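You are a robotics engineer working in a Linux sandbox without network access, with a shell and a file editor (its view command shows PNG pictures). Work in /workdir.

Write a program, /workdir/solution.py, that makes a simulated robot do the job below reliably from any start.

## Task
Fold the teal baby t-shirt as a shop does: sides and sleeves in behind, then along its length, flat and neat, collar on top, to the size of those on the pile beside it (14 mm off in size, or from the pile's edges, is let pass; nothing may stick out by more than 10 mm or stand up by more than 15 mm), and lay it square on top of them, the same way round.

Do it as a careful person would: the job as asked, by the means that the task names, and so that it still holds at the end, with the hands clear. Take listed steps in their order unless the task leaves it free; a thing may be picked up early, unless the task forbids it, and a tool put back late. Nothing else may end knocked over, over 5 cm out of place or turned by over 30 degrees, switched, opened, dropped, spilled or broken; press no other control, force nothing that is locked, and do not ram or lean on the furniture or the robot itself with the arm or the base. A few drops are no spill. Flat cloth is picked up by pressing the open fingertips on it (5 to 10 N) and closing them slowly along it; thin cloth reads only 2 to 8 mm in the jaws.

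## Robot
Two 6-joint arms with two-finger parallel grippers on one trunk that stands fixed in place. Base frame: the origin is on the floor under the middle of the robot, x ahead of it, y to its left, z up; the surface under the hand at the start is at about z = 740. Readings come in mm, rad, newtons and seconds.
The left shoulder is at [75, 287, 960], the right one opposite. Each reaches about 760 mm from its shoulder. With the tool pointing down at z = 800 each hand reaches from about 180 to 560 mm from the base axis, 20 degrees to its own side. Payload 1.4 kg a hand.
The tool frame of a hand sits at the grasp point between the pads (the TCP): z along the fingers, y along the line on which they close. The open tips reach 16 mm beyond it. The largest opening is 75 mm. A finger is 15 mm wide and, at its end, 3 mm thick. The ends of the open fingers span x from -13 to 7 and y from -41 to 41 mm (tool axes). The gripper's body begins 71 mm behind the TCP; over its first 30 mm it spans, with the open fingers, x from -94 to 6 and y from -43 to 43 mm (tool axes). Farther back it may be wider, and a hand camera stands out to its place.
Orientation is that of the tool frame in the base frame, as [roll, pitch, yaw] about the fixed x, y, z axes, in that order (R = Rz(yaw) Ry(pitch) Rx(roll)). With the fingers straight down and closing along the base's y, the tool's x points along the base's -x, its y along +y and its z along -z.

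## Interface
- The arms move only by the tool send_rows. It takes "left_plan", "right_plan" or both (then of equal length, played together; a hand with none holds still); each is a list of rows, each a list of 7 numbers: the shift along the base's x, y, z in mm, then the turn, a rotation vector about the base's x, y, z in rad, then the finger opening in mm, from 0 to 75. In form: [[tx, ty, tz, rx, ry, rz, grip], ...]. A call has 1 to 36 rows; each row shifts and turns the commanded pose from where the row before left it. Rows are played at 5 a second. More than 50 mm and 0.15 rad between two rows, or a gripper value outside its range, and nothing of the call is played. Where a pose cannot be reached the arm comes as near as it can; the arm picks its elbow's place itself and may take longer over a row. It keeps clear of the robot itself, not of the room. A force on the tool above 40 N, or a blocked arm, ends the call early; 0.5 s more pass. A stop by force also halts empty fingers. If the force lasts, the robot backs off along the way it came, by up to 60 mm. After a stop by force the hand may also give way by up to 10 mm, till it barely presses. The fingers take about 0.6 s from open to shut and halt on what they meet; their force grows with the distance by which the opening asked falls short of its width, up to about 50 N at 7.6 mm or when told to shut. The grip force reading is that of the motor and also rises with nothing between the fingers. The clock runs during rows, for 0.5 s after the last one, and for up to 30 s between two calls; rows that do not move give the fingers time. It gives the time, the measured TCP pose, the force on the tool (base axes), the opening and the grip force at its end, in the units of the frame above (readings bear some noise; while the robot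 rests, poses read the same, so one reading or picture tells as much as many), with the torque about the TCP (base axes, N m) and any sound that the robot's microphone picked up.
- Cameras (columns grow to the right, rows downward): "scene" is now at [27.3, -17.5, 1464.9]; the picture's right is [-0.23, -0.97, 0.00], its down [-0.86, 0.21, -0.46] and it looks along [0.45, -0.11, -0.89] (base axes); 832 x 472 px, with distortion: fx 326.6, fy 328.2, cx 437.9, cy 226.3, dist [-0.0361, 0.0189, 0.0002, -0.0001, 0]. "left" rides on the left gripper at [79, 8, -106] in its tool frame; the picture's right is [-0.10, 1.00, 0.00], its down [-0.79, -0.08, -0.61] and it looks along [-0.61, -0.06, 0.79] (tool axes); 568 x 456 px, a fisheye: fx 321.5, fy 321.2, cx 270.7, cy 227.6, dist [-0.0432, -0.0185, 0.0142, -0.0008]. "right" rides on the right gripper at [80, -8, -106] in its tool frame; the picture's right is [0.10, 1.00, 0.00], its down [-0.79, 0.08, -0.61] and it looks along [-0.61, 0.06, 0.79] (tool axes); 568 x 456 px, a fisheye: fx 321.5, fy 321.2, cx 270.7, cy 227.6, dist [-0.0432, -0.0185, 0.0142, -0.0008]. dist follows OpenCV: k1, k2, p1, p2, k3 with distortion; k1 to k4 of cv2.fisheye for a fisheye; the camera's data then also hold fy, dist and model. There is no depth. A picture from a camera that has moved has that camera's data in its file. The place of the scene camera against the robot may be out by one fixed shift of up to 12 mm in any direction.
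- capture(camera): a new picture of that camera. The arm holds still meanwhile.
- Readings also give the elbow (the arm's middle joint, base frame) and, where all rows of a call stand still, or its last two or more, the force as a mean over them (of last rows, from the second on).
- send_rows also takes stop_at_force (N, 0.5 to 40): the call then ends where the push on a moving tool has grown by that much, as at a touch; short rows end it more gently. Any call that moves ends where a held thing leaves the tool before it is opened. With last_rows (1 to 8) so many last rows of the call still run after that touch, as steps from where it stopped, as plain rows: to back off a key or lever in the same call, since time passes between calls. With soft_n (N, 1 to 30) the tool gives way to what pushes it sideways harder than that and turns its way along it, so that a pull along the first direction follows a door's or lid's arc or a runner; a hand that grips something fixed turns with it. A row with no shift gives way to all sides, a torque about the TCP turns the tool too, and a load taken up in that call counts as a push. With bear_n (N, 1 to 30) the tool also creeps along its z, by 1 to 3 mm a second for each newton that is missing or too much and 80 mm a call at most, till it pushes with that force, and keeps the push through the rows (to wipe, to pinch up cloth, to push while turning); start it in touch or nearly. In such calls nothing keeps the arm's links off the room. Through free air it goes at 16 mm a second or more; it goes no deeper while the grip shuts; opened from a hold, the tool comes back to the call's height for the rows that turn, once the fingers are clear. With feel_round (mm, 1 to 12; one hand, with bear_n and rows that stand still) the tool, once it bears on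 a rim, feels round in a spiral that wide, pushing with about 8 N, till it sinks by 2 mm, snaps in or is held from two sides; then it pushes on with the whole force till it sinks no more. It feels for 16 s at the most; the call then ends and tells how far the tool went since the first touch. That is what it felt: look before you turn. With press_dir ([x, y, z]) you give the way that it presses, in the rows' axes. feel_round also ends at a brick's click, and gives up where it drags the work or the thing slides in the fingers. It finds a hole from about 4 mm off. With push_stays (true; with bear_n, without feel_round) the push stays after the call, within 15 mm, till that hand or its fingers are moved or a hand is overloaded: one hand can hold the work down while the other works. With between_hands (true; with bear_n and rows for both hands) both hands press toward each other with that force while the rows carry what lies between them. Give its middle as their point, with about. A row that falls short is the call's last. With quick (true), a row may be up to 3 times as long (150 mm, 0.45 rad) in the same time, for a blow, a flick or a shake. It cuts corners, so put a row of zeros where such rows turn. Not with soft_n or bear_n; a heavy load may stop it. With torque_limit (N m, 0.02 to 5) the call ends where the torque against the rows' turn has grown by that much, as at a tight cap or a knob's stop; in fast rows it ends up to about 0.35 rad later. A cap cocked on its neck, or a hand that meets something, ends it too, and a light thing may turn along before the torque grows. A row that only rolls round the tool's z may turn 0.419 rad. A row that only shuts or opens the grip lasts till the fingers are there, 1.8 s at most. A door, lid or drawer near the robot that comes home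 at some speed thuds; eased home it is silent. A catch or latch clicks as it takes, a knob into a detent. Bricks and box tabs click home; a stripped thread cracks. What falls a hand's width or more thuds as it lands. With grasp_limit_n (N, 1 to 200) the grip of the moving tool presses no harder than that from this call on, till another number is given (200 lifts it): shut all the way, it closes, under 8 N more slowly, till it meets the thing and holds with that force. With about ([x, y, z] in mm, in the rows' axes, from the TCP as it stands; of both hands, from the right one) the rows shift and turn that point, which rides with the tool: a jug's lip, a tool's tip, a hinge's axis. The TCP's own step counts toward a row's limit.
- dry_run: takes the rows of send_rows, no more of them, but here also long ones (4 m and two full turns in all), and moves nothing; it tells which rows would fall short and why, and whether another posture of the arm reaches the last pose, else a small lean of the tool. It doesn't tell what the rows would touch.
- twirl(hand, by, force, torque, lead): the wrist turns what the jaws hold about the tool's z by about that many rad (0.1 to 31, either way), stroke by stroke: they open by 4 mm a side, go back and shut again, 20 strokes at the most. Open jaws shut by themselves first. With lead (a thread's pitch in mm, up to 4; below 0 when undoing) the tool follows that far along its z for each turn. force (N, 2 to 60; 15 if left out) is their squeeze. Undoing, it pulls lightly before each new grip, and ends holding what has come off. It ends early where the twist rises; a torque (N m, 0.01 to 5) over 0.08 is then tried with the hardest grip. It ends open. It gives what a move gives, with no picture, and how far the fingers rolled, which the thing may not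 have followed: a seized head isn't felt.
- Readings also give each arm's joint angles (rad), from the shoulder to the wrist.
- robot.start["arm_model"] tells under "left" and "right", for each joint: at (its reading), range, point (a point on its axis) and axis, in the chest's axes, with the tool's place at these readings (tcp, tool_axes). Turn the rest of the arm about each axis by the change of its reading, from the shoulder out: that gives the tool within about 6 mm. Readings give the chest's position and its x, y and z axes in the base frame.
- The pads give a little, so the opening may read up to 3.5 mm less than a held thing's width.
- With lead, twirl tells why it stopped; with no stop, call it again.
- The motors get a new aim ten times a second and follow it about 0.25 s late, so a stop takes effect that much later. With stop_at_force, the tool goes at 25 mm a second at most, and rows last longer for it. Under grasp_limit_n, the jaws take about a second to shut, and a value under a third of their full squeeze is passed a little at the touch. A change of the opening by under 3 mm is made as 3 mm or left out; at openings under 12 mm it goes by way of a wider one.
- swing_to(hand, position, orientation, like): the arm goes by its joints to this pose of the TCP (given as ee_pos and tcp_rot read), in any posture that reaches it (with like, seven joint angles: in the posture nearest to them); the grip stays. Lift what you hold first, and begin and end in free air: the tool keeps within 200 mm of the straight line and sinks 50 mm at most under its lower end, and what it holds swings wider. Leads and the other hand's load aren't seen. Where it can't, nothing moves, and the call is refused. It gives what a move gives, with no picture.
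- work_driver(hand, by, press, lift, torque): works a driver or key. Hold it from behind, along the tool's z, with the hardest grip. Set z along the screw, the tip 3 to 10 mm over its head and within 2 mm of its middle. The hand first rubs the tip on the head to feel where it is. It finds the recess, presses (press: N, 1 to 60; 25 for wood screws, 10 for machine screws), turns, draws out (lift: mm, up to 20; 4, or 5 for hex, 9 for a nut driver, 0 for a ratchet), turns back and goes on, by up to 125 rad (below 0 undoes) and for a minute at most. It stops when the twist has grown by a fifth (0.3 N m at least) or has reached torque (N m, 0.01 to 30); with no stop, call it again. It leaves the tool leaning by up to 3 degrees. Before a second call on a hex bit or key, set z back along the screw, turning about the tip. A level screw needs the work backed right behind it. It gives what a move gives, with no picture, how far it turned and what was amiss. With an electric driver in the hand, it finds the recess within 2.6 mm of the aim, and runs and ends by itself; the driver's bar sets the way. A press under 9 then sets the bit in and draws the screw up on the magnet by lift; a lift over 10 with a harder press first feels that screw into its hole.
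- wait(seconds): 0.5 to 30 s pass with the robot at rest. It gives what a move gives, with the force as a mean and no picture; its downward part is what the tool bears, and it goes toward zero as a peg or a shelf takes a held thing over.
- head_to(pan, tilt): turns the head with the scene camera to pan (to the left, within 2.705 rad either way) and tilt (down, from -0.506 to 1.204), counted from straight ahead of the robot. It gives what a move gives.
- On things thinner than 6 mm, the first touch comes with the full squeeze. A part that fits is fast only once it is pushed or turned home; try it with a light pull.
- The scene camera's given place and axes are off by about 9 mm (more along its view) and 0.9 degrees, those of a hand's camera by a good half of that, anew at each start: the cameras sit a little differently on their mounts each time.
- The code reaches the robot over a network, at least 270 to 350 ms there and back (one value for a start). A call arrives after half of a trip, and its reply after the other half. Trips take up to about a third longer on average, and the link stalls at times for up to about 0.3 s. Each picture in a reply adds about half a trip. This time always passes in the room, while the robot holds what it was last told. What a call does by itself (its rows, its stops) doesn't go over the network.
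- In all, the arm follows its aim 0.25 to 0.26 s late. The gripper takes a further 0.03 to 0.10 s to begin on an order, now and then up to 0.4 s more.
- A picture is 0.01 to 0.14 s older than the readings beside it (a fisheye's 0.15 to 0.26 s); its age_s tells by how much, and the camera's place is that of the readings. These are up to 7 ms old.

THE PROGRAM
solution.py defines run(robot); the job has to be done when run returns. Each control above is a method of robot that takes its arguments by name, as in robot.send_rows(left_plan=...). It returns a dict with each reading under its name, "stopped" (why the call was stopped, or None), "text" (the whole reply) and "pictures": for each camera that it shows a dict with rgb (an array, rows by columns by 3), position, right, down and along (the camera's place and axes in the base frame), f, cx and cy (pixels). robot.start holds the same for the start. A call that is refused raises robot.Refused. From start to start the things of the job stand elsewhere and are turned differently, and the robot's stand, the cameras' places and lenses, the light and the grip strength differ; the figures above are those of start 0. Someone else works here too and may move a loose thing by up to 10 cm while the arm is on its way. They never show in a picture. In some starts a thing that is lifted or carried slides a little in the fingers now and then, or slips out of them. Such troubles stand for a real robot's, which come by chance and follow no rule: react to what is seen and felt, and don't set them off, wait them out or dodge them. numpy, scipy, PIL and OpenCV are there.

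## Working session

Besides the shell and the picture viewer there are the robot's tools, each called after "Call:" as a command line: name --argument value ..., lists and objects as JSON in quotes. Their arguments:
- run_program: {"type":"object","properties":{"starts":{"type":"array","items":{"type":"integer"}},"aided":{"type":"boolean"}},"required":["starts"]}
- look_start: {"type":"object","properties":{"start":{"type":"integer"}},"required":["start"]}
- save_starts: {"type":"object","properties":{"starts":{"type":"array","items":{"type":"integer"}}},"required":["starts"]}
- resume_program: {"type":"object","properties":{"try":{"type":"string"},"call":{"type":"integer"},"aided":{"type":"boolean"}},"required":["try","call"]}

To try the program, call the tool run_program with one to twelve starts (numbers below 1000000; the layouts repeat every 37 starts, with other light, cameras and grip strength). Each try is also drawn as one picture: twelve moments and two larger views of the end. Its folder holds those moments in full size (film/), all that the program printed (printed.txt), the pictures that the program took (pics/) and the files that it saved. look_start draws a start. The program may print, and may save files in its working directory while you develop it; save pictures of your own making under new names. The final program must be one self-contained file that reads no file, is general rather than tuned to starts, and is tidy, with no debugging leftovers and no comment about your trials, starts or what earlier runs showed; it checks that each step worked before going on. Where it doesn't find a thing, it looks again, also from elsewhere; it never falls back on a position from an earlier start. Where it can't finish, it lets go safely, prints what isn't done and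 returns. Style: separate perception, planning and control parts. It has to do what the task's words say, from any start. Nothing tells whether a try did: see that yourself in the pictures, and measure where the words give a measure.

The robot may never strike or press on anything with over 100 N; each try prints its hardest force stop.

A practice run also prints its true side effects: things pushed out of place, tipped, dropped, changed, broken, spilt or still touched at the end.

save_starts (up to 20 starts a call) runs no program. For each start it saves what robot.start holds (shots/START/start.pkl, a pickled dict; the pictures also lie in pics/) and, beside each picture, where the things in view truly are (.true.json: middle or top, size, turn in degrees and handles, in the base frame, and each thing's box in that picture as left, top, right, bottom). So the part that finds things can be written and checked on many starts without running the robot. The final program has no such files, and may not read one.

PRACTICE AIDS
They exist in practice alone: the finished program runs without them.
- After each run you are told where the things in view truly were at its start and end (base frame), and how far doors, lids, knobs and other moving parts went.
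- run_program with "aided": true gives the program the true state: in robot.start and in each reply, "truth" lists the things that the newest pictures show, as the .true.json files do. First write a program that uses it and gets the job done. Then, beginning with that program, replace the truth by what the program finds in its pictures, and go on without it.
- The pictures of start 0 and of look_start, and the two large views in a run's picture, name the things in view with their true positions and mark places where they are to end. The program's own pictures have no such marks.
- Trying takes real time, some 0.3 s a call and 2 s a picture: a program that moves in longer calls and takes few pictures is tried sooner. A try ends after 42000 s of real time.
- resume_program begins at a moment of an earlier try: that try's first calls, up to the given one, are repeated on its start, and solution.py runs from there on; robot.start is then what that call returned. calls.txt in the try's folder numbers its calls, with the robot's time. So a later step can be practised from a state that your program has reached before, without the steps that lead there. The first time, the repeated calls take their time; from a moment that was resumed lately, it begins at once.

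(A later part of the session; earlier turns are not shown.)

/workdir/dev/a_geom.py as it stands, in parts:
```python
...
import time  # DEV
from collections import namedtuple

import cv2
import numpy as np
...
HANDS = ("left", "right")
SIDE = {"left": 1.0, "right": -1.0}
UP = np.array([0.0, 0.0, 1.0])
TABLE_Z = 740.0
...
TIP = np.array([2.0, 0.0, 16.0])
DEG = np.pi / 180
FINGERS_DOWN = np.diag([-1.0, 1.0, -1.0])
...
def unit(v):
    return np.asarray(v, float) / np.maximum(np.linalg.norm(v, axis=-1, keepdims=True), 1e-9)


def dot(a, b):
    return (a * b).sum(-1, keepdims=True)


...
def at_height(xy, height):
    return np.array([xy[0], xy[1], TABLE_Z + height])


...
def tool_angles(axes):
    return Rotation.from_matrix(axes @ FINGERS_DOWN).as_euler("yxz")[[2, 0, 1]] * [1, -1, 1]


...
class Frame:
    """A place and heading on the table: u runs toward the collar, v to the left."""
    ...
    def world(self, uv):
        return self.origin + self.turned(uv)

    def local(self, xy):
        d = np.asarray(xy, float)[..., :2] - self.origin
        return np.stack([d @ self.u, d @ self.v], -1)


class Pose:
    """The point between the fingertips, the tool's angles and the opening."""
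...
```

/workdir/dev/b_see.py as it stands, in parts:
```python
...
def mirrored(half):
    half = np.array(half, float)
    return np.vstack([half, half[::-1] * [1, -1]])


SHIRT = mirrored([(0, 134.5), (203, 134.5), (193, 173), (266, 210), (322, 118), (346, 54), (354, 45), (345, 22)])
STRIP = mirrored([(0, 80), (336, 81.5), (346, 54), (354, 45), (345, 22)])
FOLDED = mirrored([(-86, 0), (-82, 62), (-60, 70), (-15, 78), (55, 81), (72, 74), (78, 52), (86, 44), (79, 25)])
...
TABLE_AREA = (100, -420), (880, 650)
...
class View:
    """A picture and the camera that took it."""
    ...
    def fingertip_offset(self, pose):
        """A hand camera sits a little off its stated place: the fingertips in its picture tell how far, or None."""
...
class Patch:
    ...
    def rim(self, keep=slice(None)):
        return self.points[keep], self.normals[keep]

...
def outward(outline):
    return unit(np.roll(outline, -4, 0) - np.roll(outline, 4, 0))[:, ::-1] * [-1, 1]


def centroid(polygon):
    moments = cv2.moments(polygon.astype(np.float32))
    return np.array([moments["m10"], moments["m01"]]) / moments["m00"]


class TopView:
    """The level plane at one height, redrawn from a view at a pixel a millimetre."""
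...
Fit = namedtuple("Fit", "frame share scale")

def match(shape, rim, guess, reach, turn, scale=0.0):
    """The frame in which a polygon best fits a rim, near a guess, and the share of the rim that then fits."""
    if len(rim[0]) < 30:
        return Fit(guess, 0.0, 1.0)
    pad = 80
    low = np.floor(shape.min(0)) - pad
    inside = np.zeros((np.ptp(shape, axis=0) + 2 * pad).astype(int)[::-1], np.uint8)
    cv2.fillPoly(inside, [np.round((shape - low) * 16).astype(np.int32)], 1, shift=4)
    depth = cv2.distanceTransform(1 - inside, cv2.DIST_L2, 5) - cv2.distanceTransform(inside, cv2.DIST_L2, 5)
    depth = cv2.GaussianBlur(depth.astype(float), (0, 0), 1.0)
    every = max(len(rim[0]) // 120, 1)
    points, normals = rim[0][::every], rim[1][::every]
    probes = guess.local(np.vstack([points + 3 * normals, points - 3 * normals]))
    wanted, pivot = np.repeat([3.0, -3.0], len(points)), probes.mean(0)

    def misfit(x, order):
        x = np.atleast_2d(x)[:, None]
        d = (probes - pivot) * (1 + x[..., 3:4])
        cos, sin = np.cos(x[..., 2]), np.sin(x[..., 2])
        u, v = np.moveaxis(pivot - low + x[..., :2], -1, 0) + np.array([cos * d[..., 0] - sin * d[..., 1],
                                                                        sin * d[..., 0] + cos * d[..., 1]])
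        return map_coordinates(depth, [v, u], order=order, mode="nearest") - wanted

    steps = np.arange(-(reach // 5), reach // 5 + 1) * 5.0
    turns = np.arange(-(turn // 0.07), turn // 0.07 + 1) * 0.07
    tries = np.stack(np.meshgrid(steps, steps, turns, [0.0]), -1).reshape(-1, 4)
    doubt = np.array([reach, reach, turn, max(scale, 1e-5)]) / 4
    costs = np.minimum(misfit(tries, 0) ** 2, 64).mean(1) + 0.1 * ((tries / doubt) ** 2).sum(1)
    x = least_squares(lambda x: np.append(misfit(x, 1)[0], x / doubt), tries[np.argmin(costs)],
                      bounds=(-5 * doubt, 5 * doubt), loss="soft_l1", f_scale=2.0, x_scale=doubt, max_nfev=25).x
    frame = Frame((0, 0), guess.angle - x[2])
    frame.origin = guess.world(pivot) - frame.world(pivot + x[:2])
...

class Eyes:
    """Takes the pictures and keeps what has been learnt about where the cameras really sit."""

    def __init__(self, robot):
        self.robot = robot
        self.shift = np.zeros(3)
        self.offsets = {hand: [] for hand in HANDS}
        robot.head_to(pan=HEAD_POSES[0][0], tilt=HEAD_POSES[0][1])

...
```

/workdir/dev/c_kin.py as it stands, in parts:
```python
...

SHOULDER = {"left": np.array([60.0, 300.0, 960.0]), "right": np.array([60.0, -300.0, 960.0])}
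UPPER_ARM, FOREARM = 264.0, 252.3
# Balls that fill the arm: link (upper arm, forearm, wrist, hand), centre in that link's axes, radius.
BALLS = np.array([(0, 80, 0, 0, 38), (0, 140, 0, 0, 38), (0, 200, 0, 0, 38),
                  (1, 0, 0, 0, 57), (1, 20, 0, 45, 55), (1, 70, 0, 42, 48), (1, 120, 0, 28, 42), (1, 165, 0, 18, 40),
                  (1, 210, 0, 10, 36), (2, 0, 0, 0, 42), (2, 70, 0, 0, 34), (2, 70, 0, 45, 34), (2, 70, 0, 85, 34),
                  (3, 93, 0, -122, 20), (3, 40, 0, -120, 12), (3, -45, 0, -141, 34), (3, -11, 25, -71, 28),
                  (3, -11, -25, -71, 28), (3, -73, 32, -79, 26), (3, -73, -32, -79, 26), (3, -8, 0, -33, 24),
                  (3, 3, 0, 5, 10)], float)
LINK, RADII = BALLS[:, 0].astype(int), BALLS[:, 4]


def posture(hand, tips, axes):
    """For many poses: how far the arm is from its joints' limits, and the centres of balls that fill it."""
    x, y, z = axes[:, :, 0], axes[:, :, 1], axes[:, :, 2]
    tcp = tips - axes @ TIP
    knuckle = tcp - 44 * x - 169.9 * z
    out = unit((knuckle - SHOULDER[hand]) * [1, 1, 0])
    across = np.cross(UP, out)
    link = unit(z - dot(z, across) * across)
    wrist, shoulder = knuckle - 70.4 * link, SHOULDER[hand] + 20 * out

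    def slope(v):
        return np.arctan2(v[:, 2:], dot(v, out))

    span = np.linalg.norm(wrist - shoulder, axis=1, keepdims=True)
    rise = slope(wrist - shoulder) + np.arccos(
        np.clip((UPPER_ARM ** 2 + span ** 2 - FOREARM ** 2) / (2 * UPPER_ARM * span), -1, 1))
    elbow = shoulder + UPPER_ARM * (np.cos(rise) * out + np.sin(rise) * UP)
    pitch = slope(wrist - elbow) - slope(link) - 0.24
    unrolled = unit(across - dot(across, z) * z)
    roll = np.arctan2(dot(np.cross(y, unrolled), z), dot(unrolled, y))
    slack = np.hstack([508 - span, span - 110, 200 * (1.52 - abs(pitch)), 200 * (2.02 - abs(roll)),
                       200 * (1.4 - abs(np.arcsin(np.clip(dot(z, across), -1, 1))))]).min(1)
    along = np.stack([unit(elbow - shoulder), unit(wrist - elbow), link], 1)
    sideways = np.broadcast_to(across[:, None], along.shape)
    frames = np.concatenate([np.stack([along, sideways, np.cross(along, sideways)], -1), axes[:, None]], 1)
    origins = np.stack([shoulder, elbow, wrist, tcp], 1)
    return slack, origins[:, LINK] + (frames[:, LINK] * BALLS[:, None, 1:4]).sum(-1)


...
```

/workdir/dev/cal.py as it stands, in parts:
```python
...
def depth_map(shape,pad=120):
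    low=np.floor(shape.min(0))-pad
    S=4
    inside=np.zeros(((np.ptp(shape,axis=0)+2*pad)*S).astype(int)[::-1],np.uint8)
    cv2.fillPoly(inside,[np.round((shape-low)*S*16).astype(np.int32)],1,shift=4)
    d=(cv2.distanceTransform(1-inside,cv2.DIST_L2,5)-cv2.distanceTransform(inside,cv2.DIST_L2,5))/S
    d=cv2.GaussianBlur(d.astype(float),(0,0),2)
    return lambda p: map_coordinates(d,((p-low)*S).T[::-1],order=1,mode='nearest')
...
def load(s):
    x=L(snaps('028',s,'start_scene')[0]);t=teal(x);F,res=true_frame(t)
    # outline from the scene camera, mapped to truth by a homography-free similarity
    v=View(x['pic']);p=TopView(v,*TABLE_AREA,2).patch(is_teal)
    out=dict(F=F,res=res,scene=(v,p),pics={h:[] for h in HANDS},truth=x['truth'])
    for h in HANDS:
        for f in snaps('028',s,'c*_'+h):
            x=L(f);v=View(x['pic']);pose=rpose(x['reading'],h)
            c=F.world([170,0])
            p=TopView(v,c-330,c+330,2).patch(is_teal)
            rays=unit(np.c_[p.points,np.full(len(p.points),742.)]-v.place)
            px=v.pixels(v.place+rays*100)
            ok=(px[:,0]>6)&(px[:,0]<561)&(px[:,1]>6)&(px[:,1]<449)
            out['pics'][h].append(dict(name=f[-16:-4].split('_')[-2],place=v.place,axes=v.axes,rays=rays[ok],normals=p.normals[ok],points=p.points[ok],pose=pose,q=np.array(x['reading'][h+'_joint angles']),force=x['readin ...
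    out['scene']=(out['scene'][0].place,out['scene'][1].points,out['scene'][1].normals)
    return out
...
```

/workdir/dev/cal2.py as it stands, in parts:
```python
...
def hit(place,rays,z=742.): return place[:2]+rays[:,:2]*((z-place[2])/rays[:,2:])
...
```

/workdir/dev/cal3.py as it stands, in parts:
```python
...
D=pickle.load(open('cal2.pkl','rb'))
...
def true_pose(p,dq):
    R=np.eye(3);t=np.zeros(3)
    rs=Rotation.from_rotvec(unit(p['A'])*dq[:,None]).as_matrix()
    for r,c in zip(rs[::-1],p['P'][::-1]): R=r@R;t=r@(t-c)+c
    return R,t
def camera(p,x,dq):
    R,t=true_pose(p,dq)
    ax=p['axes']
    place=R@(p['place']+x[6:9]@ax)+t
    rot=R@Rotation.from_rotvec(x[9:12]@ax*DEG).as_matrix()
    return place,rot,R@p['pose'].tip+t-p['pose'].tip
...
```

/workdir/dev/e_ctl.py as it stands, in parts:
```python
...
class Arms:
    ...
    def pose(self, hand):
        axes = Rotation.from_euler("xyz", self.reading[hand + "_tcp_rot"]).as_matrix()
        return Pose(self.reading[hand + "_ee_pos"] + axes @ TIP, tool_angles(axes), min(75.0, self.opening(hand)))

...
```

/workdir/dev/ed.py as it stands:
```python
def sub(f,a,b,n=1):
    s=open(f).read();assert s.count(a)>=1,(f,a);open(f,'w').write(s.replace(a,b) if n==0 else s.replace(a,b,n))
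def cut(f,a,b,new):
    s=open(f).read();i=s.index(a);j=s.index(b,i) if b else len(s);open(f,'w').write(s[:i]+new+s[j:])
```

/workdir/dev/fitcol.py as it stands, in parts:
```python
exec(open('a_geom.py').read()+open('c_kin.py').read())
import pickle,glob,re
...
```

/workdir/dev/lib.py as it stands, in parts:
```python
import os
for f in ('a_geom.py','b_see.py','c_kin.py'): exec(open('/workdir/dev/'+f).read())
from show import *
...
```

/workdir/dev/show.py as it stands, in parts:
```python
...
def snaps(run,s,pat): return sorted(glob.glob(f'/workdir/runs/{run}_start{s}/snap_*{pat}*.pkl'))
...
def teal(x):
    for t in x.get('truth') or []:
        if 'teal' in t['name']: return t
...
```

View /workdir/dev/m.png

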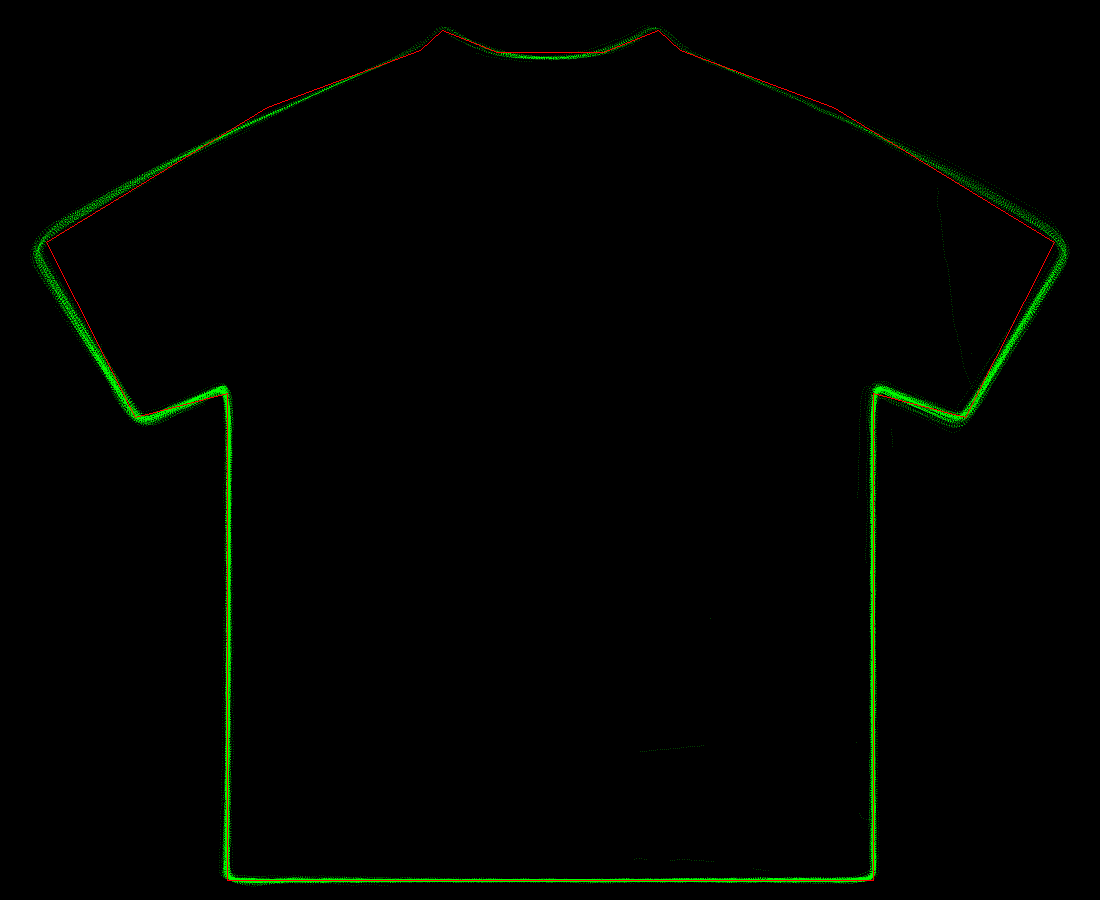

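```bash
cd /workdir/dev; cat > cal5.py <<'E'
from cal3 import *
O=pickle.load(open('cal4.pkl','rb'))
half=np.array([(0,134.5),(205,134),(192,170),(263,214.5),(320,118),(346,56),(355,45),(345.5,22),(342.5,0.01)],float)
for s in D:
    t=teal(D[s]);c=np.array(t['own_corners'])[:,:2];F=D[s]['F'];D[s]['F']=F=Frame(c[:2].mean(0),F.angle)
    if s in (5,6,8): print(F.local(c).ravel(),F.local(t['neck']))
def segdist(P,half):
    Q=np.c_[P[:,0],abs(P[:,1])];poly=np.vstack([[half[0,0],0],half]);a,b=poly[:-1],poly[1:]
    t=np.clip(((Q[:,None]-a)*(b-a)).sum(-1)/((b-a)**2).sum(-1),0,1);d=Q[:,None]-(a+t[...,None]*(b-a));n=np.linalg.norm(d,axis=-1);k=n.argmin(1)
    nor=unit(b-a)[:,::-1]*[-1,1]
    return n[np.arange(len(Q)),k]*np.sign((d[np.arange(len(Q)),k]*nor[k]).sum(-1))
for it in range(4):
    dm=depth_map(mirrored(half));P=[];W=[]
    for (s,h),(y,dev) in O.items():
        pics=D[s]['pics'][h];F=D[s]['F'];N=len(pics)
        offs=np.array([p['off'] for p in pics if p['off'] is not None]);off=np.median(offs,0)
        sig=np.r_[[2,5,10,10,4,4],[4]*3,[.5]*3,[.6]*N]
        d0=pics[0]['axes']@(pics[0]['pose'].tip-pics[0]['place'])
        def dq(x,i): return (x[:6]+[0,0,0,x[12+i],0,0])*DEG
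        def loc(x,i,st=8):
            p=pics[i];pl,rot,_=camera(p,x,dq(x,i));return F.local(hit(pl,p['rays'][::2][::st//2]@rot.T))
        def r(x): return np.concatenate([x/sig,((x[6:9]+np.cross(x[9:12]*DEG,d0))[:2]-d0[:2]/d0[2]*x[8]-off)/.7]+[dm(loc(x,i))*pics[i]['w'][::4]*.5 for i in range(N)])
        y=least_squares(r,y[:12+N] if it else np.r_[y[:12],np.zeros(N)],loss='cauchy',max_nfev=12).x
        O[s,h]=(y,np.array([dq(y,i)/DEG for i in range(N)]))
        for i in range(N): P.append(loc(y,i));W.append(pics[i]['w'][::4])
    P=np.vstack(P);W=np.concatenate(W)
    free=np.ones(half.shape,bool);free[-1,1]=False;free[0,0]=False
    def r(x):
        h=half.copy();h[free]=x;return np.r_[segdist(P,h)*W,(x-half[free])*.5]
    half[free]=least_squares(r,half[free],loss='cauchy').x
    print(half.ravel(),np.median(abs(segdist(P,half))))
pickle.dump((O,half),open('cal5.pkl','wb'))
for k,(y,dev) in O.items(): print(k,y[:6],y[6:12],'play sd %.1f'%y[12:].std())
E
time python3 cal5.py
```

```text
[  -0.2 -134.2    0.2  134.2  269.4  208.9  269.5 -208.7] [342.6  -0.2]
[   0.1 -135.    -0.1  135.   270.1  209.1  269.9 -208.9] [342.5  -0.1]
[  -0.2 -134.5    0.2  134.5  269.5  209.2  269.5 -208.8] [342.5   0.8]
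[  0.  134.3 205.9 134.2 191.  172.4 264.7 218.1 301.2 156.4 345.7  55.8 355.   44.8 344.3  22.8 341.7   0. ] 0.7624559285967064
[  0.  134.5 205.9 134.5 191.  172.8 264.9 219.  301.  157.6 345.4  56.  354.7  45.3 344.   22.5 341.5   0. ] 0.7154784505189833
[  0.  134.7 205.9 134.7 191.1 173.  265.  219.3 300.9 158.1 345.4  56.  354.7  45.4 344.   22.4 341.5   0. ] 0.7099896771723825
[  0.  134.9 206.  134.9 191.1 173.2 265.1 219.5 301.  158.4 345.5  56.2 354.8  45.4 344.   22.1 341.6   0. ] 0.7048838425306223
(5, 'left') [ 1.3  1.8 -2.9  2.8  3.5 -3.5] [ 1.1  3.2 13.  -0.  -0.4 -0.1] play sd 0.4
(5, 'right') [-0.1  0.9 -0.1 -0.3  0.9  3.5] [-1.6 -0.  -3.  -0.4  0.1 -0.1] play sd 0.2
(6, 'left') [ 1.8  0.2  0.3 -0.8  4.6 -1.4] [ 2.9 -2.5  1.1 -0.4 -0.1  0. ] play sd 0.4
(8, 'left') [-0.   0.2  0.4 -1.   0.5  2. ] [ 3.  -2.4  1.4 -0.6  0.2 -0.1] play sd 0.3
(8, 'right') [ 1.  -2.2  4.4 -5.7  0.7  2.6] [  1.9 -10.4  -7.8  -0.5  -0.4  -0.5] play sd 0.5
(9, 'left') [ 0.5  0.7 -0.  -0.5  2.2  3.1] [ 3.9 -0.1 -2.1 -0.7 -0.3 -0.7] play sd 0.4
(9, 'right') [ 0.5  0.6  0.5 -1.   2.3  4. ] [ 0.7 -2.8 -6.1 -0.7  0.1 -0.2] play sd 0.3
(11, 'left') [ 0.6  0.3  1.2 -2.4  1.9  3.9] [ 2.4  5.9  0.3 -0.3 -0.7 -0.1] play sd 0.4
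(11, 'right') [ 0.9  0.2  1.1 -2.4  1.7 -1. ] [ 2.2  1.  -9.9 -0.3  0.7  0.1] play sd 0.3
(14, 'left') [-0.3  2.4 -2.7  3.7  1.7  1.4] [-1.2  7.5  0.6  0.1 -1.2  0. ] play sd 0.8
(14, 'right') [-0.6  2.5 -4.8  6.7  1.3 -2.2] [ 0.6  5.   0.6  0.5  1.2 -0. ] play sd 1.0
(16, 'left') [ 0.4  1.9 -3.8  5.1  2.5 -1.7] [-1.1  1.5 10.  -0.1 -0.1 -1.1] play sd 0.8
(16, 'right') [-1.4  3.6 -4.8  4.8 -0.8  0.7] [-7.7  2.9  2.8  0.3  0.8  0. ] play sd 0.7
(24, 'left') [ 0.1  0.5 -0.1 -0.4  0.2 -0.8] [-0.1 -4.5 -4.  -0.1 -0.2  0.2] play sd 0.2
(24, 'right') [-0.5  2.7 -3.3  3.7  1.1 -0.7] [-1.8 -1.3 -8.7 -0.6  0.4  0.1] play sd 0.5
(30, 'left') [ 0.1 -1.   2.7 -3.3  0.2 -1.2] [ 1.  -4.  -3.1 -0.5  0.1  0.1] play sd 0.4
(30, 'right') [  2.3  -7.6  14.7 -14.3   2.    0.4] [ 2.7  2.9  0.2 -0.7 -1.4 -0.3] play sd 1.1
(35, 'left') [-0.4  1.  -0.2  0.   0.5  2.2] [  0.   -1.4 -12.3  -0.5  -0.8  -0. ] play sd 0.4
(35, 'right') [-1.1  1.3 -1.9  2.5 -0.2 -1.8] [-2.4 -3.3 -2.1 -1.3  0.4  0.1] play sd 0.6
real	0m50.602s
user	1m26.110s
sys	0m0.655s
```

```bash
cd /workdir/dev; cat > cal6.py <<'E'
from cal3 import *
O,half=pickle.load(open('cal5.pkl','rb'))
dm=depth_map(mirrored(half))
for s in D:
    c=np.array(teal(D[s])['own_corners'])[:,:2];D[s]['F']=Frame(c[:2].mean(0),D[s]['F'].angle)
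rv=lambda v:Rotation.from_rotvec(v*DEG).as_matrix()
def cam(p,x,kind):
    e=x[12:];dq=x[:6].copy();q=p['q'][J]
    if kind=='gain': dq+=e*(q-[.5,.8,1.2,1.1,1.57,0])
    if kind=='grav': dq[1:]+=e[:5]*(p['tau'][1:]-[10,4.4,0,0,0])*[.3,.5,1,1,1];dq[3]+=e[5]*.3*np.tanh((p['tau'][3]+.3)*8)
    R,t=true_pose(p,dq*DEG);tip=p['pose'].tip;T=p['pose'].axes
    def after(R2,c,sh): return R2@R,R2@(t-c)+c+sh
    ttip=R@tip+t
    if kind=='tool': R,t=after(rv(R@T@e[:3]),ttip,R@T@e[3:]*3)
    if kind=='world': R,t=after(rv(e[:3]),ttip,e[3:]*3)
    if kind=='base': R,t=after(rv(e[:3]),p['P'][0],e[3:]*3)
    if kind=='arm': 
        B=np.array([np.cross(p['A'][1],UP),p['A'][1],UP]).T;R,t=after(rv(B@e[:3]),ttip,B@e[3:]*3)
    ax=p['axes']
    return R@(p['place']+x[6:9]@ax)+t,R@rv(x[9:12]@ax),R@tip+t-tip
def fit(s,h,kind):
    pics=D[s]['pics'][h];F=D[s]['F']
    off=np.median([p['off'] for p in pics if p['off'] is not None],0);d0=pics[0]['axes']@(pics[0]['pose'].tip-pics[0]['place'])
    sig=np.r_[[2,5,10,10,4,4],[4]*3,[.5]*3,[4]*6]
    def r(x):
        out=[x/sig,((x[6:9]+np.cross(x[9:12]*DEG,d0))[:2]-d0[:2]/d0[2]*x[8]-off)/.7]
        for p in pics:
            pl,rot,_=cam(p,x,kind);out.append(dm(F.local(hit(pl,p['rays'][::8]@rot.T)))*p['w'][::4]*.5)
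        return np.concatenate(out)
    R=least_squares(r,np.r_[O[s,h][0][:12],np.zeros(6)],loss='cauchy',max_nfev=40)
    return R.cost,R.x,np.array([cam(p,R.x,kind)[2] for p in pics])
if __name__=='__main__':
  for s,h in O:
    res={k:fit(s,h,k) for k in ('none','gain','grav','tool','world','base','arm')}
    b=min(res,key=lambda k:res[k][0])
    print(s,h[0],{k:round(v[0]) for k,v in res.items()},b,res[b][1][:6],res[b][1][12:])
E
time python3 cal6.py
```

```text
5 l {'none': 278, 'gain': 172, 'grav': 219, 'tool': 264, 'world': 153, 'base': 157, 'arm': 252} world [ 1.   0.6 -0.2  1.9  3.  -4. ] [ 0.1 -0.8  0.1  3.1 -1.7 -1.1]
5 r {'none': 199, 'gain': 173, 'grav': 180, 'tool': 197, 'world': 151, 'base': 146, 'arm': 186} base [ 0.   0.4  0.6 -0.2  0.2  3.8] [-0.2 -0.6  0.1  1.2 -0.4 -1.4]
6 l {'none': 198, 'gain': 131, 'grav': 142, 'tool': 196, 'world': 112, 'base': 124, 'arm': 171} world [ 1.  -0.2  0.7 -0.4  3.7 -2. ] [ 0.3 -1.  -0.4  1.  -2.3 -1.5]
8 l {'none': 162, 'gain': 115, 'grav': 102, 'tool': 161, 'world': 111, 'base': 120, 'arm': 146} grav [-0.1 -0.1  0.7 -1.4  0.4  1.8] [ 0.2 -0.1 -0.  -0.  -1.2  1.3]
8 r {'none': 346, 'gain': 202, 'grav': 258, 'tool': 343, 'world': 95, 'base': 107, 'arm': 157} world [ 0.3  0.6 -0.1 -3.4  0.7  2.9] [-0.  -0.9  0.2 -4.1 -0.4  0.3]
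9 l {'none': 194, 'gain': 137, 'grav': 115, 'tool': 191, 'world': 135, 'base': 144, 'arm': 163} grav [ 0.5  0.1  1.  -1.4  2.1  3.3] [ 0.3  0.3  0.1 -0.  -2.1  1.1]
9 r {'none': 164, 'gain': 114, 'grav': 100, 'tool': 161, 'world': 81, 'base': 95, 'arm': 134} world [ 0.8  1.3  0.5 -0.9  1.7  3.9] [ 0.1 -1.2 -0.2  1.4 -0.5  1.5]
11 l {'none': 201, 'gain': 129, 'grav': 135, 'tool': 200, 'world': 117, 'base': 116, 'arm': 121} base [ 0.1  1.9  0.2 -2.4  1.3  3.7] [-0.4 -1.2 -0.4 -1.5  1.1 -0.5]
11 r {'none': 175, 'gain': 145, 'grav': 133, 'tool': 171, 'world': 108, 'base': 131, 'arm': 126} world [ 0.4  0.8  0.8 -2.1  0.9 -1.1] [-0.4 -1.2  0.3 -0.1  0.8  0.3]
14 l {'none': 325, 'gain': 241, 'grav': 296, 'tool': 322, 'world': 114, 'base': 110, 'arm': 227} base [ 0.   1.8 -0.7  2.7  0.4  1. ] [-0.6 -1.2 -0.1  3.7  0.3 -2.7]
14 r {'none': 429, 'gain': 242, 'grav': 270, 'tool': 424, 'world': 116, 'base': 118, 'arm': 313} world [ 0.1  1.  -0.1  4.  -0.3 -1.7] [-0.  -1.2  0.3  6.3 -0.3 -1.2]
16 l {'none': 439, 'gain': 228, 'grav': 320, 'tool': 436, 'world': 105, 'base': 111, 'arm': 313} world [ 0.4  0.3  0.3  3.5  1.3 -0.5] [-0.1 -1.2 -0.8  6.  -1.  -1.6]
16 r {'none': 287, 'gain': 234, 'grav': 270, 'tool': 284, 'world': 79, 'base': 77, 'arm': 213} base [-0.1  1.5  0.1  2.1 -1.9  0.7] [ 0.1 -0.9 -0.4  4.1 -1.3 -0.7]
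24 l {'none': 128, 'gain': 90, 'grav': 87, 'tool': 125, 'world': 102, 'base': 102, 'arm': 113} grav [ 0.   0.3  0.2 -0.5  0.1 -0.8] [ 0.2 -0.5  1.2 -0.4  3.3 -0.2]
24 r {'none': 368, 'gain': 285, 'grav': 341, 'tool': 365, 'world': 131, 'base': 104, 'arm': 287} base [ 0.   2.4 -1.   2.9 -0.1 -0.1] [ 0.5 -1.7  0.1  3.5 -0.6 -2.6]
30 l {'none': 163, 'gain': 127, 'grav': 140, 'tool': 161, 'world': 131, 'base': 120, 'arm': 133} base [-0.   1.8  0.2 -2.6 -0.  -1.1] [ 0.1 -1.2  0.  -1.7 -0.   0.7]
30 r {'none': 770, 'gain': 570, 'grav': 671, 'tool': 755, 'world': 254, 'base': 216, 'arm': 395} base [ 0.1  3.4 -3.5 -4.8  2.5  0.4] [  1.5  -1.8   0.3 -10.5  -0.   -3. ]
35 l {'none': 211, 'gain': 188, 'grav': 178, 'tool': 208, 'world': 148, 'base': 156, 'arm': 186} world [-0.   1.1 -0.1  0.2 -0.5  2.6] [-0.1 -1.  -0.3  1.6  1.2 -0.4]
35 r {'none': 385, 'gain': 239, 'grav': 266, 'tool': 382, 'world': 94, 'base': 122, 'arm': 299} world [-0.5  0.9  0.9  0.9 -1.8 -1.1] [-0.2 -1.7  0.5  4.5 -0.3 -0.1]
real	1m6.755s
user	2m9.373s
sys	0m0.359s
```

```bash
cd /workdir/dev; cat > cal7.py <<'E'
from cal6 import *
def cam(p,x,g):
    dq=x[:6].copy();tau=p['tau']
    dq[1]+=g[0]*(tau[1]-10)*.1;dq[2]+=g[1]*(tau[2]-4.4);dq[3]+=g[2]*tau[3]+g[3]*np.tanh((tau[3]+g[4])*6);dq[4]+=g[5]*tau[4]
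    R,t=true_pose(p,dq*DEG);tip=p['pose'].tip;t=t+x[12:15];ax=p['axes']
    return R@(p['place']+x[6:9]@ax)+t,R@rv(x[9:12]@ax),R@tip+t-tip
def resid(s,h,x,g,st=8):
    pics=D[s]['pics'][h];F=D[s]['F']
    off=np.median([p['off'] for p in pics if p['off'] is not None],0);d0=pics[0]['axes']@(pics[0]['pose'].tip-pics[0]['place'])
    sig=np.r_[[1,1.5,1.5,5,4,4],[4]*3,[.5]*3,[20,10,8]]
    out=[x/sig,((x[6:9]+np.cross(x[9:12]*DEG,d0))[:2]-d0[:2]/d0[2]*x[8]-off)/.7]
    for p in pics:
        pl,rot,_=cam(p,x,g);out.append(dm(F.local(hit(pl,p['rays'][::st]@rot.T)))*p['w'][::st//2]*.5)
    return np.concatenate(out)
if __name__=='__main__':
    X={k:np.r_[O[k][0][:12],0,0,0] for k in O};g=np.array([0,0,0,0,.3,0.])
    for it in range(4):
        C={}
        for k in X:
            R=least_squares(lambda x:resid(*k,x,g),X[k],loss='cauchy',max_nfev=30);X[k]=R.x;C[k]=round(R.cost)
        print(sum(C.values()),np.round(g,2).tolist())
        # Gauss-Newton step on g with the per-arm parameters projected out
        A=[];b=[]
        for k in X:
            r=resid(*k,X[k],g);w=1/np.sqrt(1+r**2)
            Jx=np.array([(resid(*k,X[k]+e*.01,g)-r)/.01 for e in np.eye(15)]).T*w[:,None]
            Jg=np.array([(resid(*k,X[k],g+e*.01)-r)/.01 for e in np.eye(6)]).T*w[:,None]
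            A.append(Jg-Jx@np.linalg.lstsq(Jx,Jg,rcond=None)[0]);b.append(r*w)
        if it<3: g=g-np.linalg.lstsq(np.vstack(A+[np.eye(6)]),np.concatenate(b+[np.zeros(6)]),rcond=None)[0]*1.2
    for k,x in X.items():
        tips=np.array([cam(p,x,g)[2] for p in D[k[0]]['pics'][k[1]]])
        print(k,C[k],x[:6],x[6:12],'t',x[12:],'tips',tips.mean(0),tips.std(0))
    Y=np.array([x*np.r_[1,1,1,1,1,1,np.ones(6),1,SIDE[k[1]],1] for k,x in X.items()]);print(Y.mean(0),Y.std(0))
    c=np.linalg.lstsq(np.c_[Y[:,:6],np.ones(len(Y))],Y[:,12:],rcond=None);print(c[0].T,np.sqrt(c[1]/(len(Y)-7)))
    pickle.dump((X,g),open('cal7.pkl','wb'))
E
time python3 cal7.py
```

```text
3045 [0.0, 0.0, 0.0, 0.0, 0.3, 0.0]
2457 [0.8, -0.05, 0.16, 0.22, 0.3, 0.13]
2427 [0.92, -0.05, 0.14, 0.24, 0.23, 0.12]
2423 [0.94, -0.04, 0.1, 0.25, 0.22, 0.12]
(5, 'left') 133 [ 1.  -0.4  0.7  1.1  3.2 -4. ] [ 0.8  3.3  8.8  0.2 -0.1 -0.2] t [ 8.9 -4.7 -4.3] tips [ 2.6  2.9 -5. ] [2.  3.3 3.4]
(5, 'right') 171 [ 0.4 -1.   1.3 -0.5  0.7  3.9] [-1.  -1.1 -1.2 -0.6 -0.2 -0.3] t [ 4.6 -3.9 -7.4] tips [ 0.7 -1.8 -5.7] [1.1 1.  0.4]
(6, 'left') 112 [ 1.3 -1.2  1.3 -0.6  4.2 -2.1] [ 4.3 -4.1 -1.4 -0.4  0.1  0.1] t [ 4.  -5.9 -6.7] tips [ 4.2  0.8 -5.2] [2.2 1.8 3.3]
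(8, 'left') 101 [ 0.  -0.5  1.1 -1.2  0.3  1.9] [ 2.4 -2.6  1.4 -0.3  0.5  0. ] t [ 2.6 -0.  -1.7] tips [ 2.6 -0.4 -2.7] [1.3 0.7 0.9]
(8, 'right') 80 [ 0.5 -0.7  0.8 -3.8  1.3  2.6] [ 2.7 -6.4 -5.5 -0.1 -0.1 -0.4] t [-11.9  -1.4  -3.6] tips [-2.8  8.9 -2.7] [1.5 2.4 3.1]
(9, 'left') 120 [ 0.6  0.1  1.1 -1.3  1.8  3.6] [ 3.2  0.1 -0.9 -0.5 -0.1 -0.1] t [2.4 1.  1. ] tips [ 1.8  0.8 -4.5] [1.5 1.3 2. ]
(9, 'right') 90 [ 0.7  0.3  1.  -1.2  2.1  4.2] [ 1.1 -4.  -4.3 -0.4 -0.1 -0.4] t [ 2.8 -0.6  2.2] tips [ 2.6 -0.5 -4.4] [1.5 1.3 2.2]
(11, 'left') 119 [ 0.6 -0.1  0.5 -1.8  1.7  3.9] [ 0.2  6.   3.2 -0.1 -0.2  0. ] t [-2.3  3.3 -3.4] tips [ 0.9 -1.1 -6.3] [0.9 1.8 2. ]
(11, 'right') 124 [ 0.4 -0.   1.  -2.1  1.6 -1.3] [ 1.  -0.6 -8.2 -0.1  0.6 -0.1] t [-1.4  3.3  0.4] tips [ 2.7  2.1 -4.5] [1.1 1.3 1.9]
(14, 'left') 116 [ 0.4 -0.5  0.2  2.7  0.6  1. ] [-2.7  2.3 -1.5 -0.4  0.1  0. ] t [14.6  1.3 -9.6] tips [ 4.8  8.1 -6.8] [1.6 2.5 3.2]
(14, 'right') 114 [ 0.2 -0.   0.7  3.2  0.2 -1.8] [ 3.2  4.1 -8.4  0.3  0.1 -0.5] t [18.9 -1.2 -3.5] tips [ 3.7 -9.9 -2. ] [1.8 4.8 2.5]
(16, 'left') 103 [ 0.7 -0.7  1.3  2.5  1.8 -0.9] [-1.7 -1.1  0.9 -0.2  0.  -0. ] t [18.1 -1.9 -4.5] tips [ 3.6  6.3 -2.9] [1.7 4.6 2.7]
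(16, 'right') 93 [-0.2  0.2  0.8  1.7 -1.5  1. ] [-6.   1.6  4.6  0.2 -0.1  0. ] t [13.5 -5.5 -0.8] tips [  2.5 -11.2  -5.9] [1.6 1.9 3.7]
(24, 'left') 88 [ 0.1 -0.3  0.9 -0.9  0.1 -0.8] [-0.4 -4.1 -4.3  0.2 -0.1  0.2] t [ 2.4  0.  -1.8] tips [ 1.6  0.4 -3.5] [0.8 0.6 0.8]
(24, 'right') 181 [ 0.4  0.1 -0.1  2.5  0.2 -0.2] [-1.  -5.  -8.7 -1.  -0.1 -0.3] t [13.7 -4.7 -4.9] tips [  3.6 -10.1  -6.7] [1.2 2.3 3.9]
(30, 'left') 134 [ 0.1 -0.8  1.  -2.2  0.1 -1.1] [ 0.7 -4.8 -1.5 -0.5  0.1  0.2] t [-2.4  1.6 -3.2] tips [ 2.1  0.2 -2.6] [1.1 1.1 1.1]
(30, 'right') 259 [ 0.5 -1.  -3.2 -3.   2.6  0.3] [ 0.1  1.5  0.6 -0.6 -0.  -0.5] t [-28.4   1.4 -20.3] tips [-4.7 15.3  3.5] [4.  3.9 7.7]
(35, 'left') 138 [ 0.1 -0.1  0.5 -0.   0.1  2.4] [ -2.2  -1.4 -12.1  -0.4  -0.2   0.1] t [ 5.1  3.1 -4.9] tips [ 2.2  3.5 -6.2] [1.1 0.7 1.3]
(35, 'right') 147 [-0.4 -0.2  1.5  0.5 -1.  -1.2] [-1.4 -3.5 -5.4 -1.1 -0.  -0.4] t [13.6 -1.   0.5] tips [ 5.4 -6.4 -1.6] [1.7 2.5 1.4]
[ 0.4 -0.4  0.7 -0.2  1.1  0.6  0.2 -1.  -2.3 -0.3  0.  -0.1  4.1  0.6 -4. ] [ 0.4  0.4  1.   2.   1.4  2.3  2.4  3.4  5.   0.4  0.2  0.2 10.9  2.9  4.8]
[[-1.9  1.8  5.1  4.3  0.3  0.   2.9]
 [ 9.6  0.6 -0.9 -0.2 -4.2  0.5  1.8]
 [-0.3  6.7  3.8 -0.7  0.  -0.3 -4. ]] [0.8 0.8 1. ]
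real	0m23.974s
user	0m45.459s
sys	0m0.399s
```

```bash
cd /workdir/dev; python3 - <<'E'
from ed import *
# ---- geometry: arm chain
s=open('a_geom.py').read()
s+='''

SHOULDER = {"left": np.array([60.0, 300.0, 960.0]), "right": np.array([60.0, -300.0, 960.0])}
UPPER_ARM, FOREARM = 264.0, 252.3


def slope(v, out):
    return np.arctan2(v[:, 2:], dot(v, out))


def arm_chain(hand, tips, axes):
    """For many poses of the tool: the directions of the six joints' axes from the shoulder out, and a point on each."""
    x, z = axes[:, :, 0], axes[:, :, 2]
    knuckle = tips - axes @ TIP - 44 * x - 169.9 * z
    out = unit((knuckle - SHOULDER[hand]) * [1, 1, 0])
    across = np.cross(UP, out)
    link = unit(z - dot(z, across) * across)
    wrist, shoulder = knuckle - 70.4 * link, SHOULDER[hand] + 20 * out
    span = np.linalg.norm(wrist - shoulder, axis=1, keepdims=True)
    rise = slope(wrist - shoulder, out) + np.arccos(
        np.clip((UPPER_ARM ** 2 + span ** 2 - FOREARM ** 2) / (2 * UPPER_ARM * span), -1, 1))
    elbow = shoulder + UPPER_ARM * (np.cos(rise) * out + np.sin(rise) * UP)
    return (np.stack([UP + 0 * out, across, across, across, np.cross(across, link), z], 1),
            np.stack([shoulder - 20 * out, shoulder, elbow, wrist, knuckle, knuckle], 1))


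def turned_joints(hand, tips, axes, turns):
    """The poses that the tool takes if every joint turns on by so much."""
    directions, points = arm_chain(hand, tips, axes)
    steps = Rotation.from_rotvec((directions * turns[:, None]).reshape(-1, 3)).as_matrix().reshape(-1, 6, 3, 3)
    for k in reversed(range(6)):
        tips = points[:, k] + np.einsum("nij,nj->ni", steps[:, k], tips - points[:, k])
        axes = steps[:, k] @ axes
    return tips, axes


class ArmError:
    """How an arm really stands against its readings: an offset of each joint, and a shift of the whole."""

    def __init__(self, hand, turns=np.zeros(6), shift=np.zeros(3)):
        self.hand, self.turns, self.shift = hand, turns, shift

    def real(self, tips, axes):
        tips, axes = turned_joints(self.hand, tips, axes, self.turns)
        return tips + self.shift, axes

    def read(self, tips, axes):
        return turned_joints(self.hand, tips - self.shift, axes, -self.turns)


def convert(mapping, poses):
    tips, axes = mapping(np.array([p.tip for p in poses]), np.array([p.axes for p in poses]))
    return [Pose(tip, tool_angles(turned), p.grip) for tip, turned, p in zip(tips, axes, poses)]
'''
open('a_geom.py','w').write(s)
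cut('c_kin.py','SHOULDER = ','# Balls','')
cut('c_kin.py','    x, y, z = axes[:, :, 0]','    unrolled =','''    y, z = axes[:, :, 1], axes[:, :, 2]
    directions, points = arm_chain(hand, tips, axes)
    across, (shoulder, elbow, wrist, knuckle) = directions[:, 1], points[:, 1:5].swapaxes(0, 1)
    out, link = np.cross(across, UP), unit(knuckle - wrist)
    span = np.linalg.norm(wrist - shoulder, axis=1, keepdims=True)
    pitch = slope(wrist - elbow, out) - slope(link, out) - 0.24
''')
sub('c_kin.py','wrist, tcp], 1)','wrist, tips - axes @ TIP], 1)')
sub('b_see.py','SHIRT = mirrored([(0, 134.5), (203, 134.5), (193, 173), (266, 210), (322, 118), (346, 54), (354, 45), (345, 22)])',
'''SHIRT = mirrored([(0, 134.5), (206, 134.5), (191, 173), (260, 216), (267, 214), (301, 158), (345.5, 56), (355, 45),
                  (344, 22), (342, 8)])''')
cut('b_see.py','def match(','    every = max','''def distance_map(shape):
    """A function that tells how far points lie outside a polygon."""
    low = np.floor(shape.min(0)) - 100
    inside = np.zeros((2 * np.ptp(shape, axis=0) + 400).astype(int)[::-1], np.uint8)
    cv2.fillPoly(inside, [np.round((shape - low) * 32).astype(np.int32)], 1, shift=4)
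    depth = cv2.distanceTransform(1 - inside, cv2.DIST_L2, 5) - cv2.distanceTransform(inside, cv2.DIST_L2, 5)
    depth = cv2.GaussianBlur(depth.astype(float) / 2, (0, 0), 1.5)
    return lambda uv, order=1: map_coordinates(depth, np.moveaxis(2 * (uv - low), -1, 0)[::-1], order=order, mode="nearest")


def match(shape, rim, guess, reach, turn, scale=0.0):
    """The frame in which a polygon best fits a rim, near a guess, and the share of the rim that then fits."""
    if len(rim[0]) < 30:
        return Fit(guess, 0.0, 1.0)
    outside = distance_map(shape)
''')
cut('b_see.py','        u, v = np.moveaxis(pivot','    steps = np.arange','''        turned = np.stack([cos * d[..., 0] - sin * d[..., 1], sin * d[..., 0] + cos * d[..., 1]], -1)
        return outside(pivot + x[..., :2] + turned, order) - wanted

''')
sub('b_see.py','class Eyes:','''Sighting = namedtuple("Sighting", "camera view pose")  # pose: as the hand that bears the camera reads it

# How far things may be off: an arm's joints, and a camera's place and axes (along and about its own axes).
JOINT_DOUBT = np.array([0.6, 0.7, 1.0, 3.5, 2.5, 2.5]) * DEG
MOUNT_DOUBT = {"scene": np.array([10, 10, 12, DEG, DEG, DEG]),
               **dict.fromkeys(HANDS, np.array([4, 4, 6, 0.5 * DEG, 0.5 * DEG, 0.4 * DEG]))}


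class Calibration:
    """Where the arms and the cameras really are. It is made from 36 numbers, each in units of its doubt."""

    def __init__(self, x=np.zeros(36)):
        self.mounts = {camera: doubt * x[6 * k:6 * k + 6] for k, (camera, doubt) in enumerate(MOUNT_DOUBT.items())}
        self.errors = {}
        for hand, y in zip(HANDS, x[18:].reshape(2, 9)):
            # An arm reads its place best with the fingers down, straight ahead of its shoulder; there it only sags.
            ahead, turns = SHOULDER[hand] + [405, 0, -100], JOINT_DOUBT * y[:6]
            astray = turned_joints(hand, ahead[None], FINGERS_DOWN[None], turns)[0][0] - ahead
            self.errors[hand] = ArmError(hand, turns, [3, 0, -4] + 2.5 * y[6:] - astray)

    def cameras(self, camera, sightings):
        """The real places and axes of one camera in some of its pictures."""
        places, axes = np.array([s.view.place for s in sightings]), np.array([s.view.axes for s in sightings])
        places = places + self.mounts[camera][:3] @ axes
        axes = Rotation.from_rotvec(-self.mounts[camera][3:]).as_matrix() @ axes
        if camera not in HANDS:
            return places, axes
        tips, tools = np.array([s.pose.tip for s in sightings]), np.array([s.pose.axes for s in sightings])
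        real_tips, real_tools = self.errors[camera].real(tips, tools)
        turns = real_tools @ tools.swapaxes(1, 2)
        return real_tips + np.einsum("nij,nj->ni", turns, places - tips), axes @ turns.swapaxes(1, 2)

    def view(self, sighting):
        view = copy(sighting.view)
        (view.place,), (view.axes,) = self.cameras(sighting.camera, [sighting])
        return view


def rim_rays(view, centre):
    """The lines of sight to the flat shirt's rim in the camera's axes, and how much each is to be trusted."""
    patch = TopView(view, centre - 340, centre + 340, 2).patch(is_teal)
    points = np.array([at_height(xy, 2) for xy in patch.points[::6]] if patch else []).reshape(-1, 3)
    pixels = view.pixels(points)
    rays = points[((pixels > 6) & (pixels < np.array(view.rgb.shape[1::-1]) - 7)).all(1)] - view.place
    return unit(rays) @ view.axes.T, 1 / (1 + (rays ** 2).sum(1) / abs(rays[:, 2]) / 250)


def fingertip_misfit(calibration, hand, sightings, offsets):
    """A hand camera's mount must agree with where it sees the fingertips."""
    if not offsets:
        return np.zeros(2)
    tip = sightings[0].view.axes @ (sightings[0].pose.tip - sightings[0].view.place)
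    shift = calibration.mounts[hand][:3] + np.cross(calibration.mounts[hand][3:], tip)
    return (shift[:2] - tip[:2] / tip[2] * shift[2] - np.median(offsets, 0)) / 0.7


def calibrate(sightings, guess):
    """The calibration under which all pictures show the flat shirt in one place, that place, and the share that fits."""
    groups = {camera: [s for s in sightings if s.camera == camera] for camera in MOUNT_DOUBT}
    rims = {camera: [rim_rays(s.view, guess.world([175, 0])) for s in group] for camera, group in groups.items()}
    weights = np.concatenate([weight for rim in rims.values() for _, weight in rim])
    offsets = {h: [o for o in (s.view.fingertip_offset(s.pose) for s in groups[h]) if o is not None] for h in HANDS}
    outside = distance_map(SHIRT)

    def unpack(x):
        return Calibration(x[3:]), Frame(guess.origin + 20 * x[:2], guess.angle + 2 * DEG * x[2])

    def misfit(calibration, frame):
        points = []
        for camera, group in groups.items():
            for place, axes, (rays, _) in zip(*calibration.cameras(camera, group), rims[camera]):
                rays = rays @ axes
                points.append(place + rays * (TABLE_Z + 2 - place[2]) / rays[:, 2:])
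        return outside(frame.local(np.vstack(points)))

    def residuals(x, blur):
        calibration, frame = unpack(x)
        off = misfit(calibration, frame) * weights / blur
        return np.concatenate([x, np.sign(off) * np.sqrt(np.log1p(off ** 2))]
                              + [fingertip_misfit(calibration, h, groups[h], offsets[h]) for h in HANDS])

    x = np.zeros(39)
    for blur in (12, 4, 1):
        x = least_squares(residuals, x, args=(blur,), diff_step=None, max_nfev=15, ftol=1e-3).x
    return *unpack(x), float((abs(misfit(*unpack(x))) < 4).mean())


class Eyes:''')
sub('a_geom.py','from collections import namedtuple\n','from collections import namedtuple\nfrom copy import copy\n')
E
cat > cal8.py <<'E'
import sys,time
from cal7 import *
X,g=pickle.load(open('cal7.pkl','rb'))
def trial(s,names,quiet=False):
    x=L(snaps('028',s,'start_scene')[0]);v=View(x['pic']);patch=TopView(v,*TABLE_AREA,3).patch(is_teal)
    rough=match(SHIRT,patch.rim(),Frame(patch.centre-centroid(SHIRT),0),30,.6,.2).frame
    S=[Sighting('scene',v,None)]
    for h in HANDS:
        for p in D[s]['pics'][h]:
            if p['name'] in names: S.append(Sighting(h,View(L(p['f'])['pic']),p['pose']))
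    t0=time.process_time();C,G,share=calibrate(S,rough);t0=time.process_time()-t0
    F=D[s]['F'];E={}
    for h in HANDS:
        pics=D[s]['pics'][h]
        true=np.array([p['pose'].tip+cam(p,X[s,h],g)[2] for p in pics])
        est=np.array([p.tip for p in convert(C.errors[h].real,[p['pose'] for p in pics])])
        E[h]=np.c_[G.local(est)-F.local(true),est[:,2]-true[:,2]]
    out=TopView(C.view(S[0]),*TABLE_AREA,32).patch(is_yellow).outline
    P=match(FOLDED,(out,outward(out)),Frame(centroid(out),0),10,.8).frame
    y=[t for t in x['truth'] if 'yellow' in t['name']][0]
    pe=G.local(P.origin)-F.local(y['centre'])
    if not quiet: print(s,'%.1fs share %.2f'%(t0,share),'frame',F.local(G.origin),'%.1f'%((G.angle-F.angle)/DEG),'pile',pe,*[('%s mean'%h[0],e.mean(0),'sd',e.std(0)) for h,e in E.items()][0],*[('%s mean'%h[0],e.mean(0),'sd',e.std(0)) for h,e in E.items()][1],C.errors['right'].turns/DEG)
    return np.vstack(list(E.values())),pe,share
if __name__=='__main__':
  for names in sys.argv[1:]:
    names=['c%02d'%int(n) for n in names.split(',')]
    R=[trial(s,names,len(sys.argv)>2) for s in D if s!=6]
    E=np.vstack([r[0] for r in R]);print(names,'rms',np.sqrt((E**2).mean(0)),'max',abs(E).max(0),'pile',np.mean([r[1] for r in R],0),np.std([r[1] for r in R],0),'share min %.2f'%min(r[2] for r in R))
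E
OMP_NUM_THREADS=1 python3 cal8.py 0,1,2,6,12
```

```text
5 1.3s share 0.95 frame [ 1.6 -1.1] 0.2 pile [-4.8 -2.3] l mean [-0.5 -0.6 -0.1] sd [1.  0.7 0.6] r mean [-0.5  0.8  2.2] sd [0.6 0.6 0.7] [ 0.3  1.   1.2 -1.5  0.5  3.1]
8 1.6s share 0.99 frame [2.6 0.3] 0.1 pile [-4.   0.1] l mean [-2.4  0.3  0.9] sd [0.7 0.8 0.3] r mean [-0.7  0.1  3.1] sd [1.  1.  0.6] [ 0.   0.8  0.1 -4.   1.1  1.8]
9 1.8s share 1.00 frame [ 3.8 -0.8] -0.1 pile [-4.  -0.2] l mean [-1.   0.3  2.4] sd [1.  1.1 0.5] r mean [-2.3  0.3  2.7] sd [0.9 0.9 0.2] [ 0.3  1.2  0.9 -1.9  2.2  3.7]
11 1.6s share 0.98 frame [ 3.7 -1.4] -0.0 pile [-3.3  0. ] l mean [-1.8  0.3  1.9] sd [0.8 0.8 0.5] r mean [-2.3  0.7  3.2] sd [1.2 0.8 0.4] [-0.1  0.5  0.8 -2.3  1.6 -2.1]
14 1.4s share 0.98 frame [ 2.4 -0.1] -0.1 pile [-3.4  0.3] l mean [-2.   0.9  2.2] sd [0.7 1.1 0.9] r mean [0.3 0.1 2. ] sd [1.4 0.9 1. ] [-0.3  1.3  1.4  1.2  0.1 -2.5]
16 1.8s share 0.99 frame [1.7 0.4] -0.2 pile [-3.4  1.1] l mean [-1.8 -0.   1.4] sd [0.7 0.8 0.3] r mean [-0.3  0.9 -1.6] sd [0.8 0.9 0.4] [ 0.1  1.2  1.1  1.  -1.5  1.5]
24 1.6s share 0.99 frame [0.7 1.6] -0.1 pile [-3.9 -0. ] l mean [ 0.3 -0.4  2. ] sd [1.  0.8 0.4] r mean [-1.  -0.2  2.3] sd [0.7 0.6 0.6] [ 0.2  1.8  0.2  1.   0.1 -0.7]
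30 1.8s share 0.97 frame [1.9 0.9] -0.2 pile [-3.7  1.4] l mean [-1.7 -1.1  1.9] sd [0.8 0.9 0.2] r mean [-2.4  0.4  3.7] sd [1.4 1.3 0.3] [ 0.6  0.3  0.  -7.   2.4 -0.1]
35 1.9s share 0.98 frame [ 3.2 -0.2] -0.0 pile [-3.9 -0.3] l mean [ 0.1 -0.1  2.3] sd [1.1 1.1 0.8] r mean [-3.2  0.2  2.3] sd [1.1 0.9 0.4] [-0.8  0.6  1.5 -0.4 -0.8 -1.8]
['c00', 'c01', 'c02', 'c06', 'c12'] rms [1.9 1.1 2.3] max [5.  3.  4.6] pile [-3.8  0. ] [0.4 1. ] share min 0.95
```

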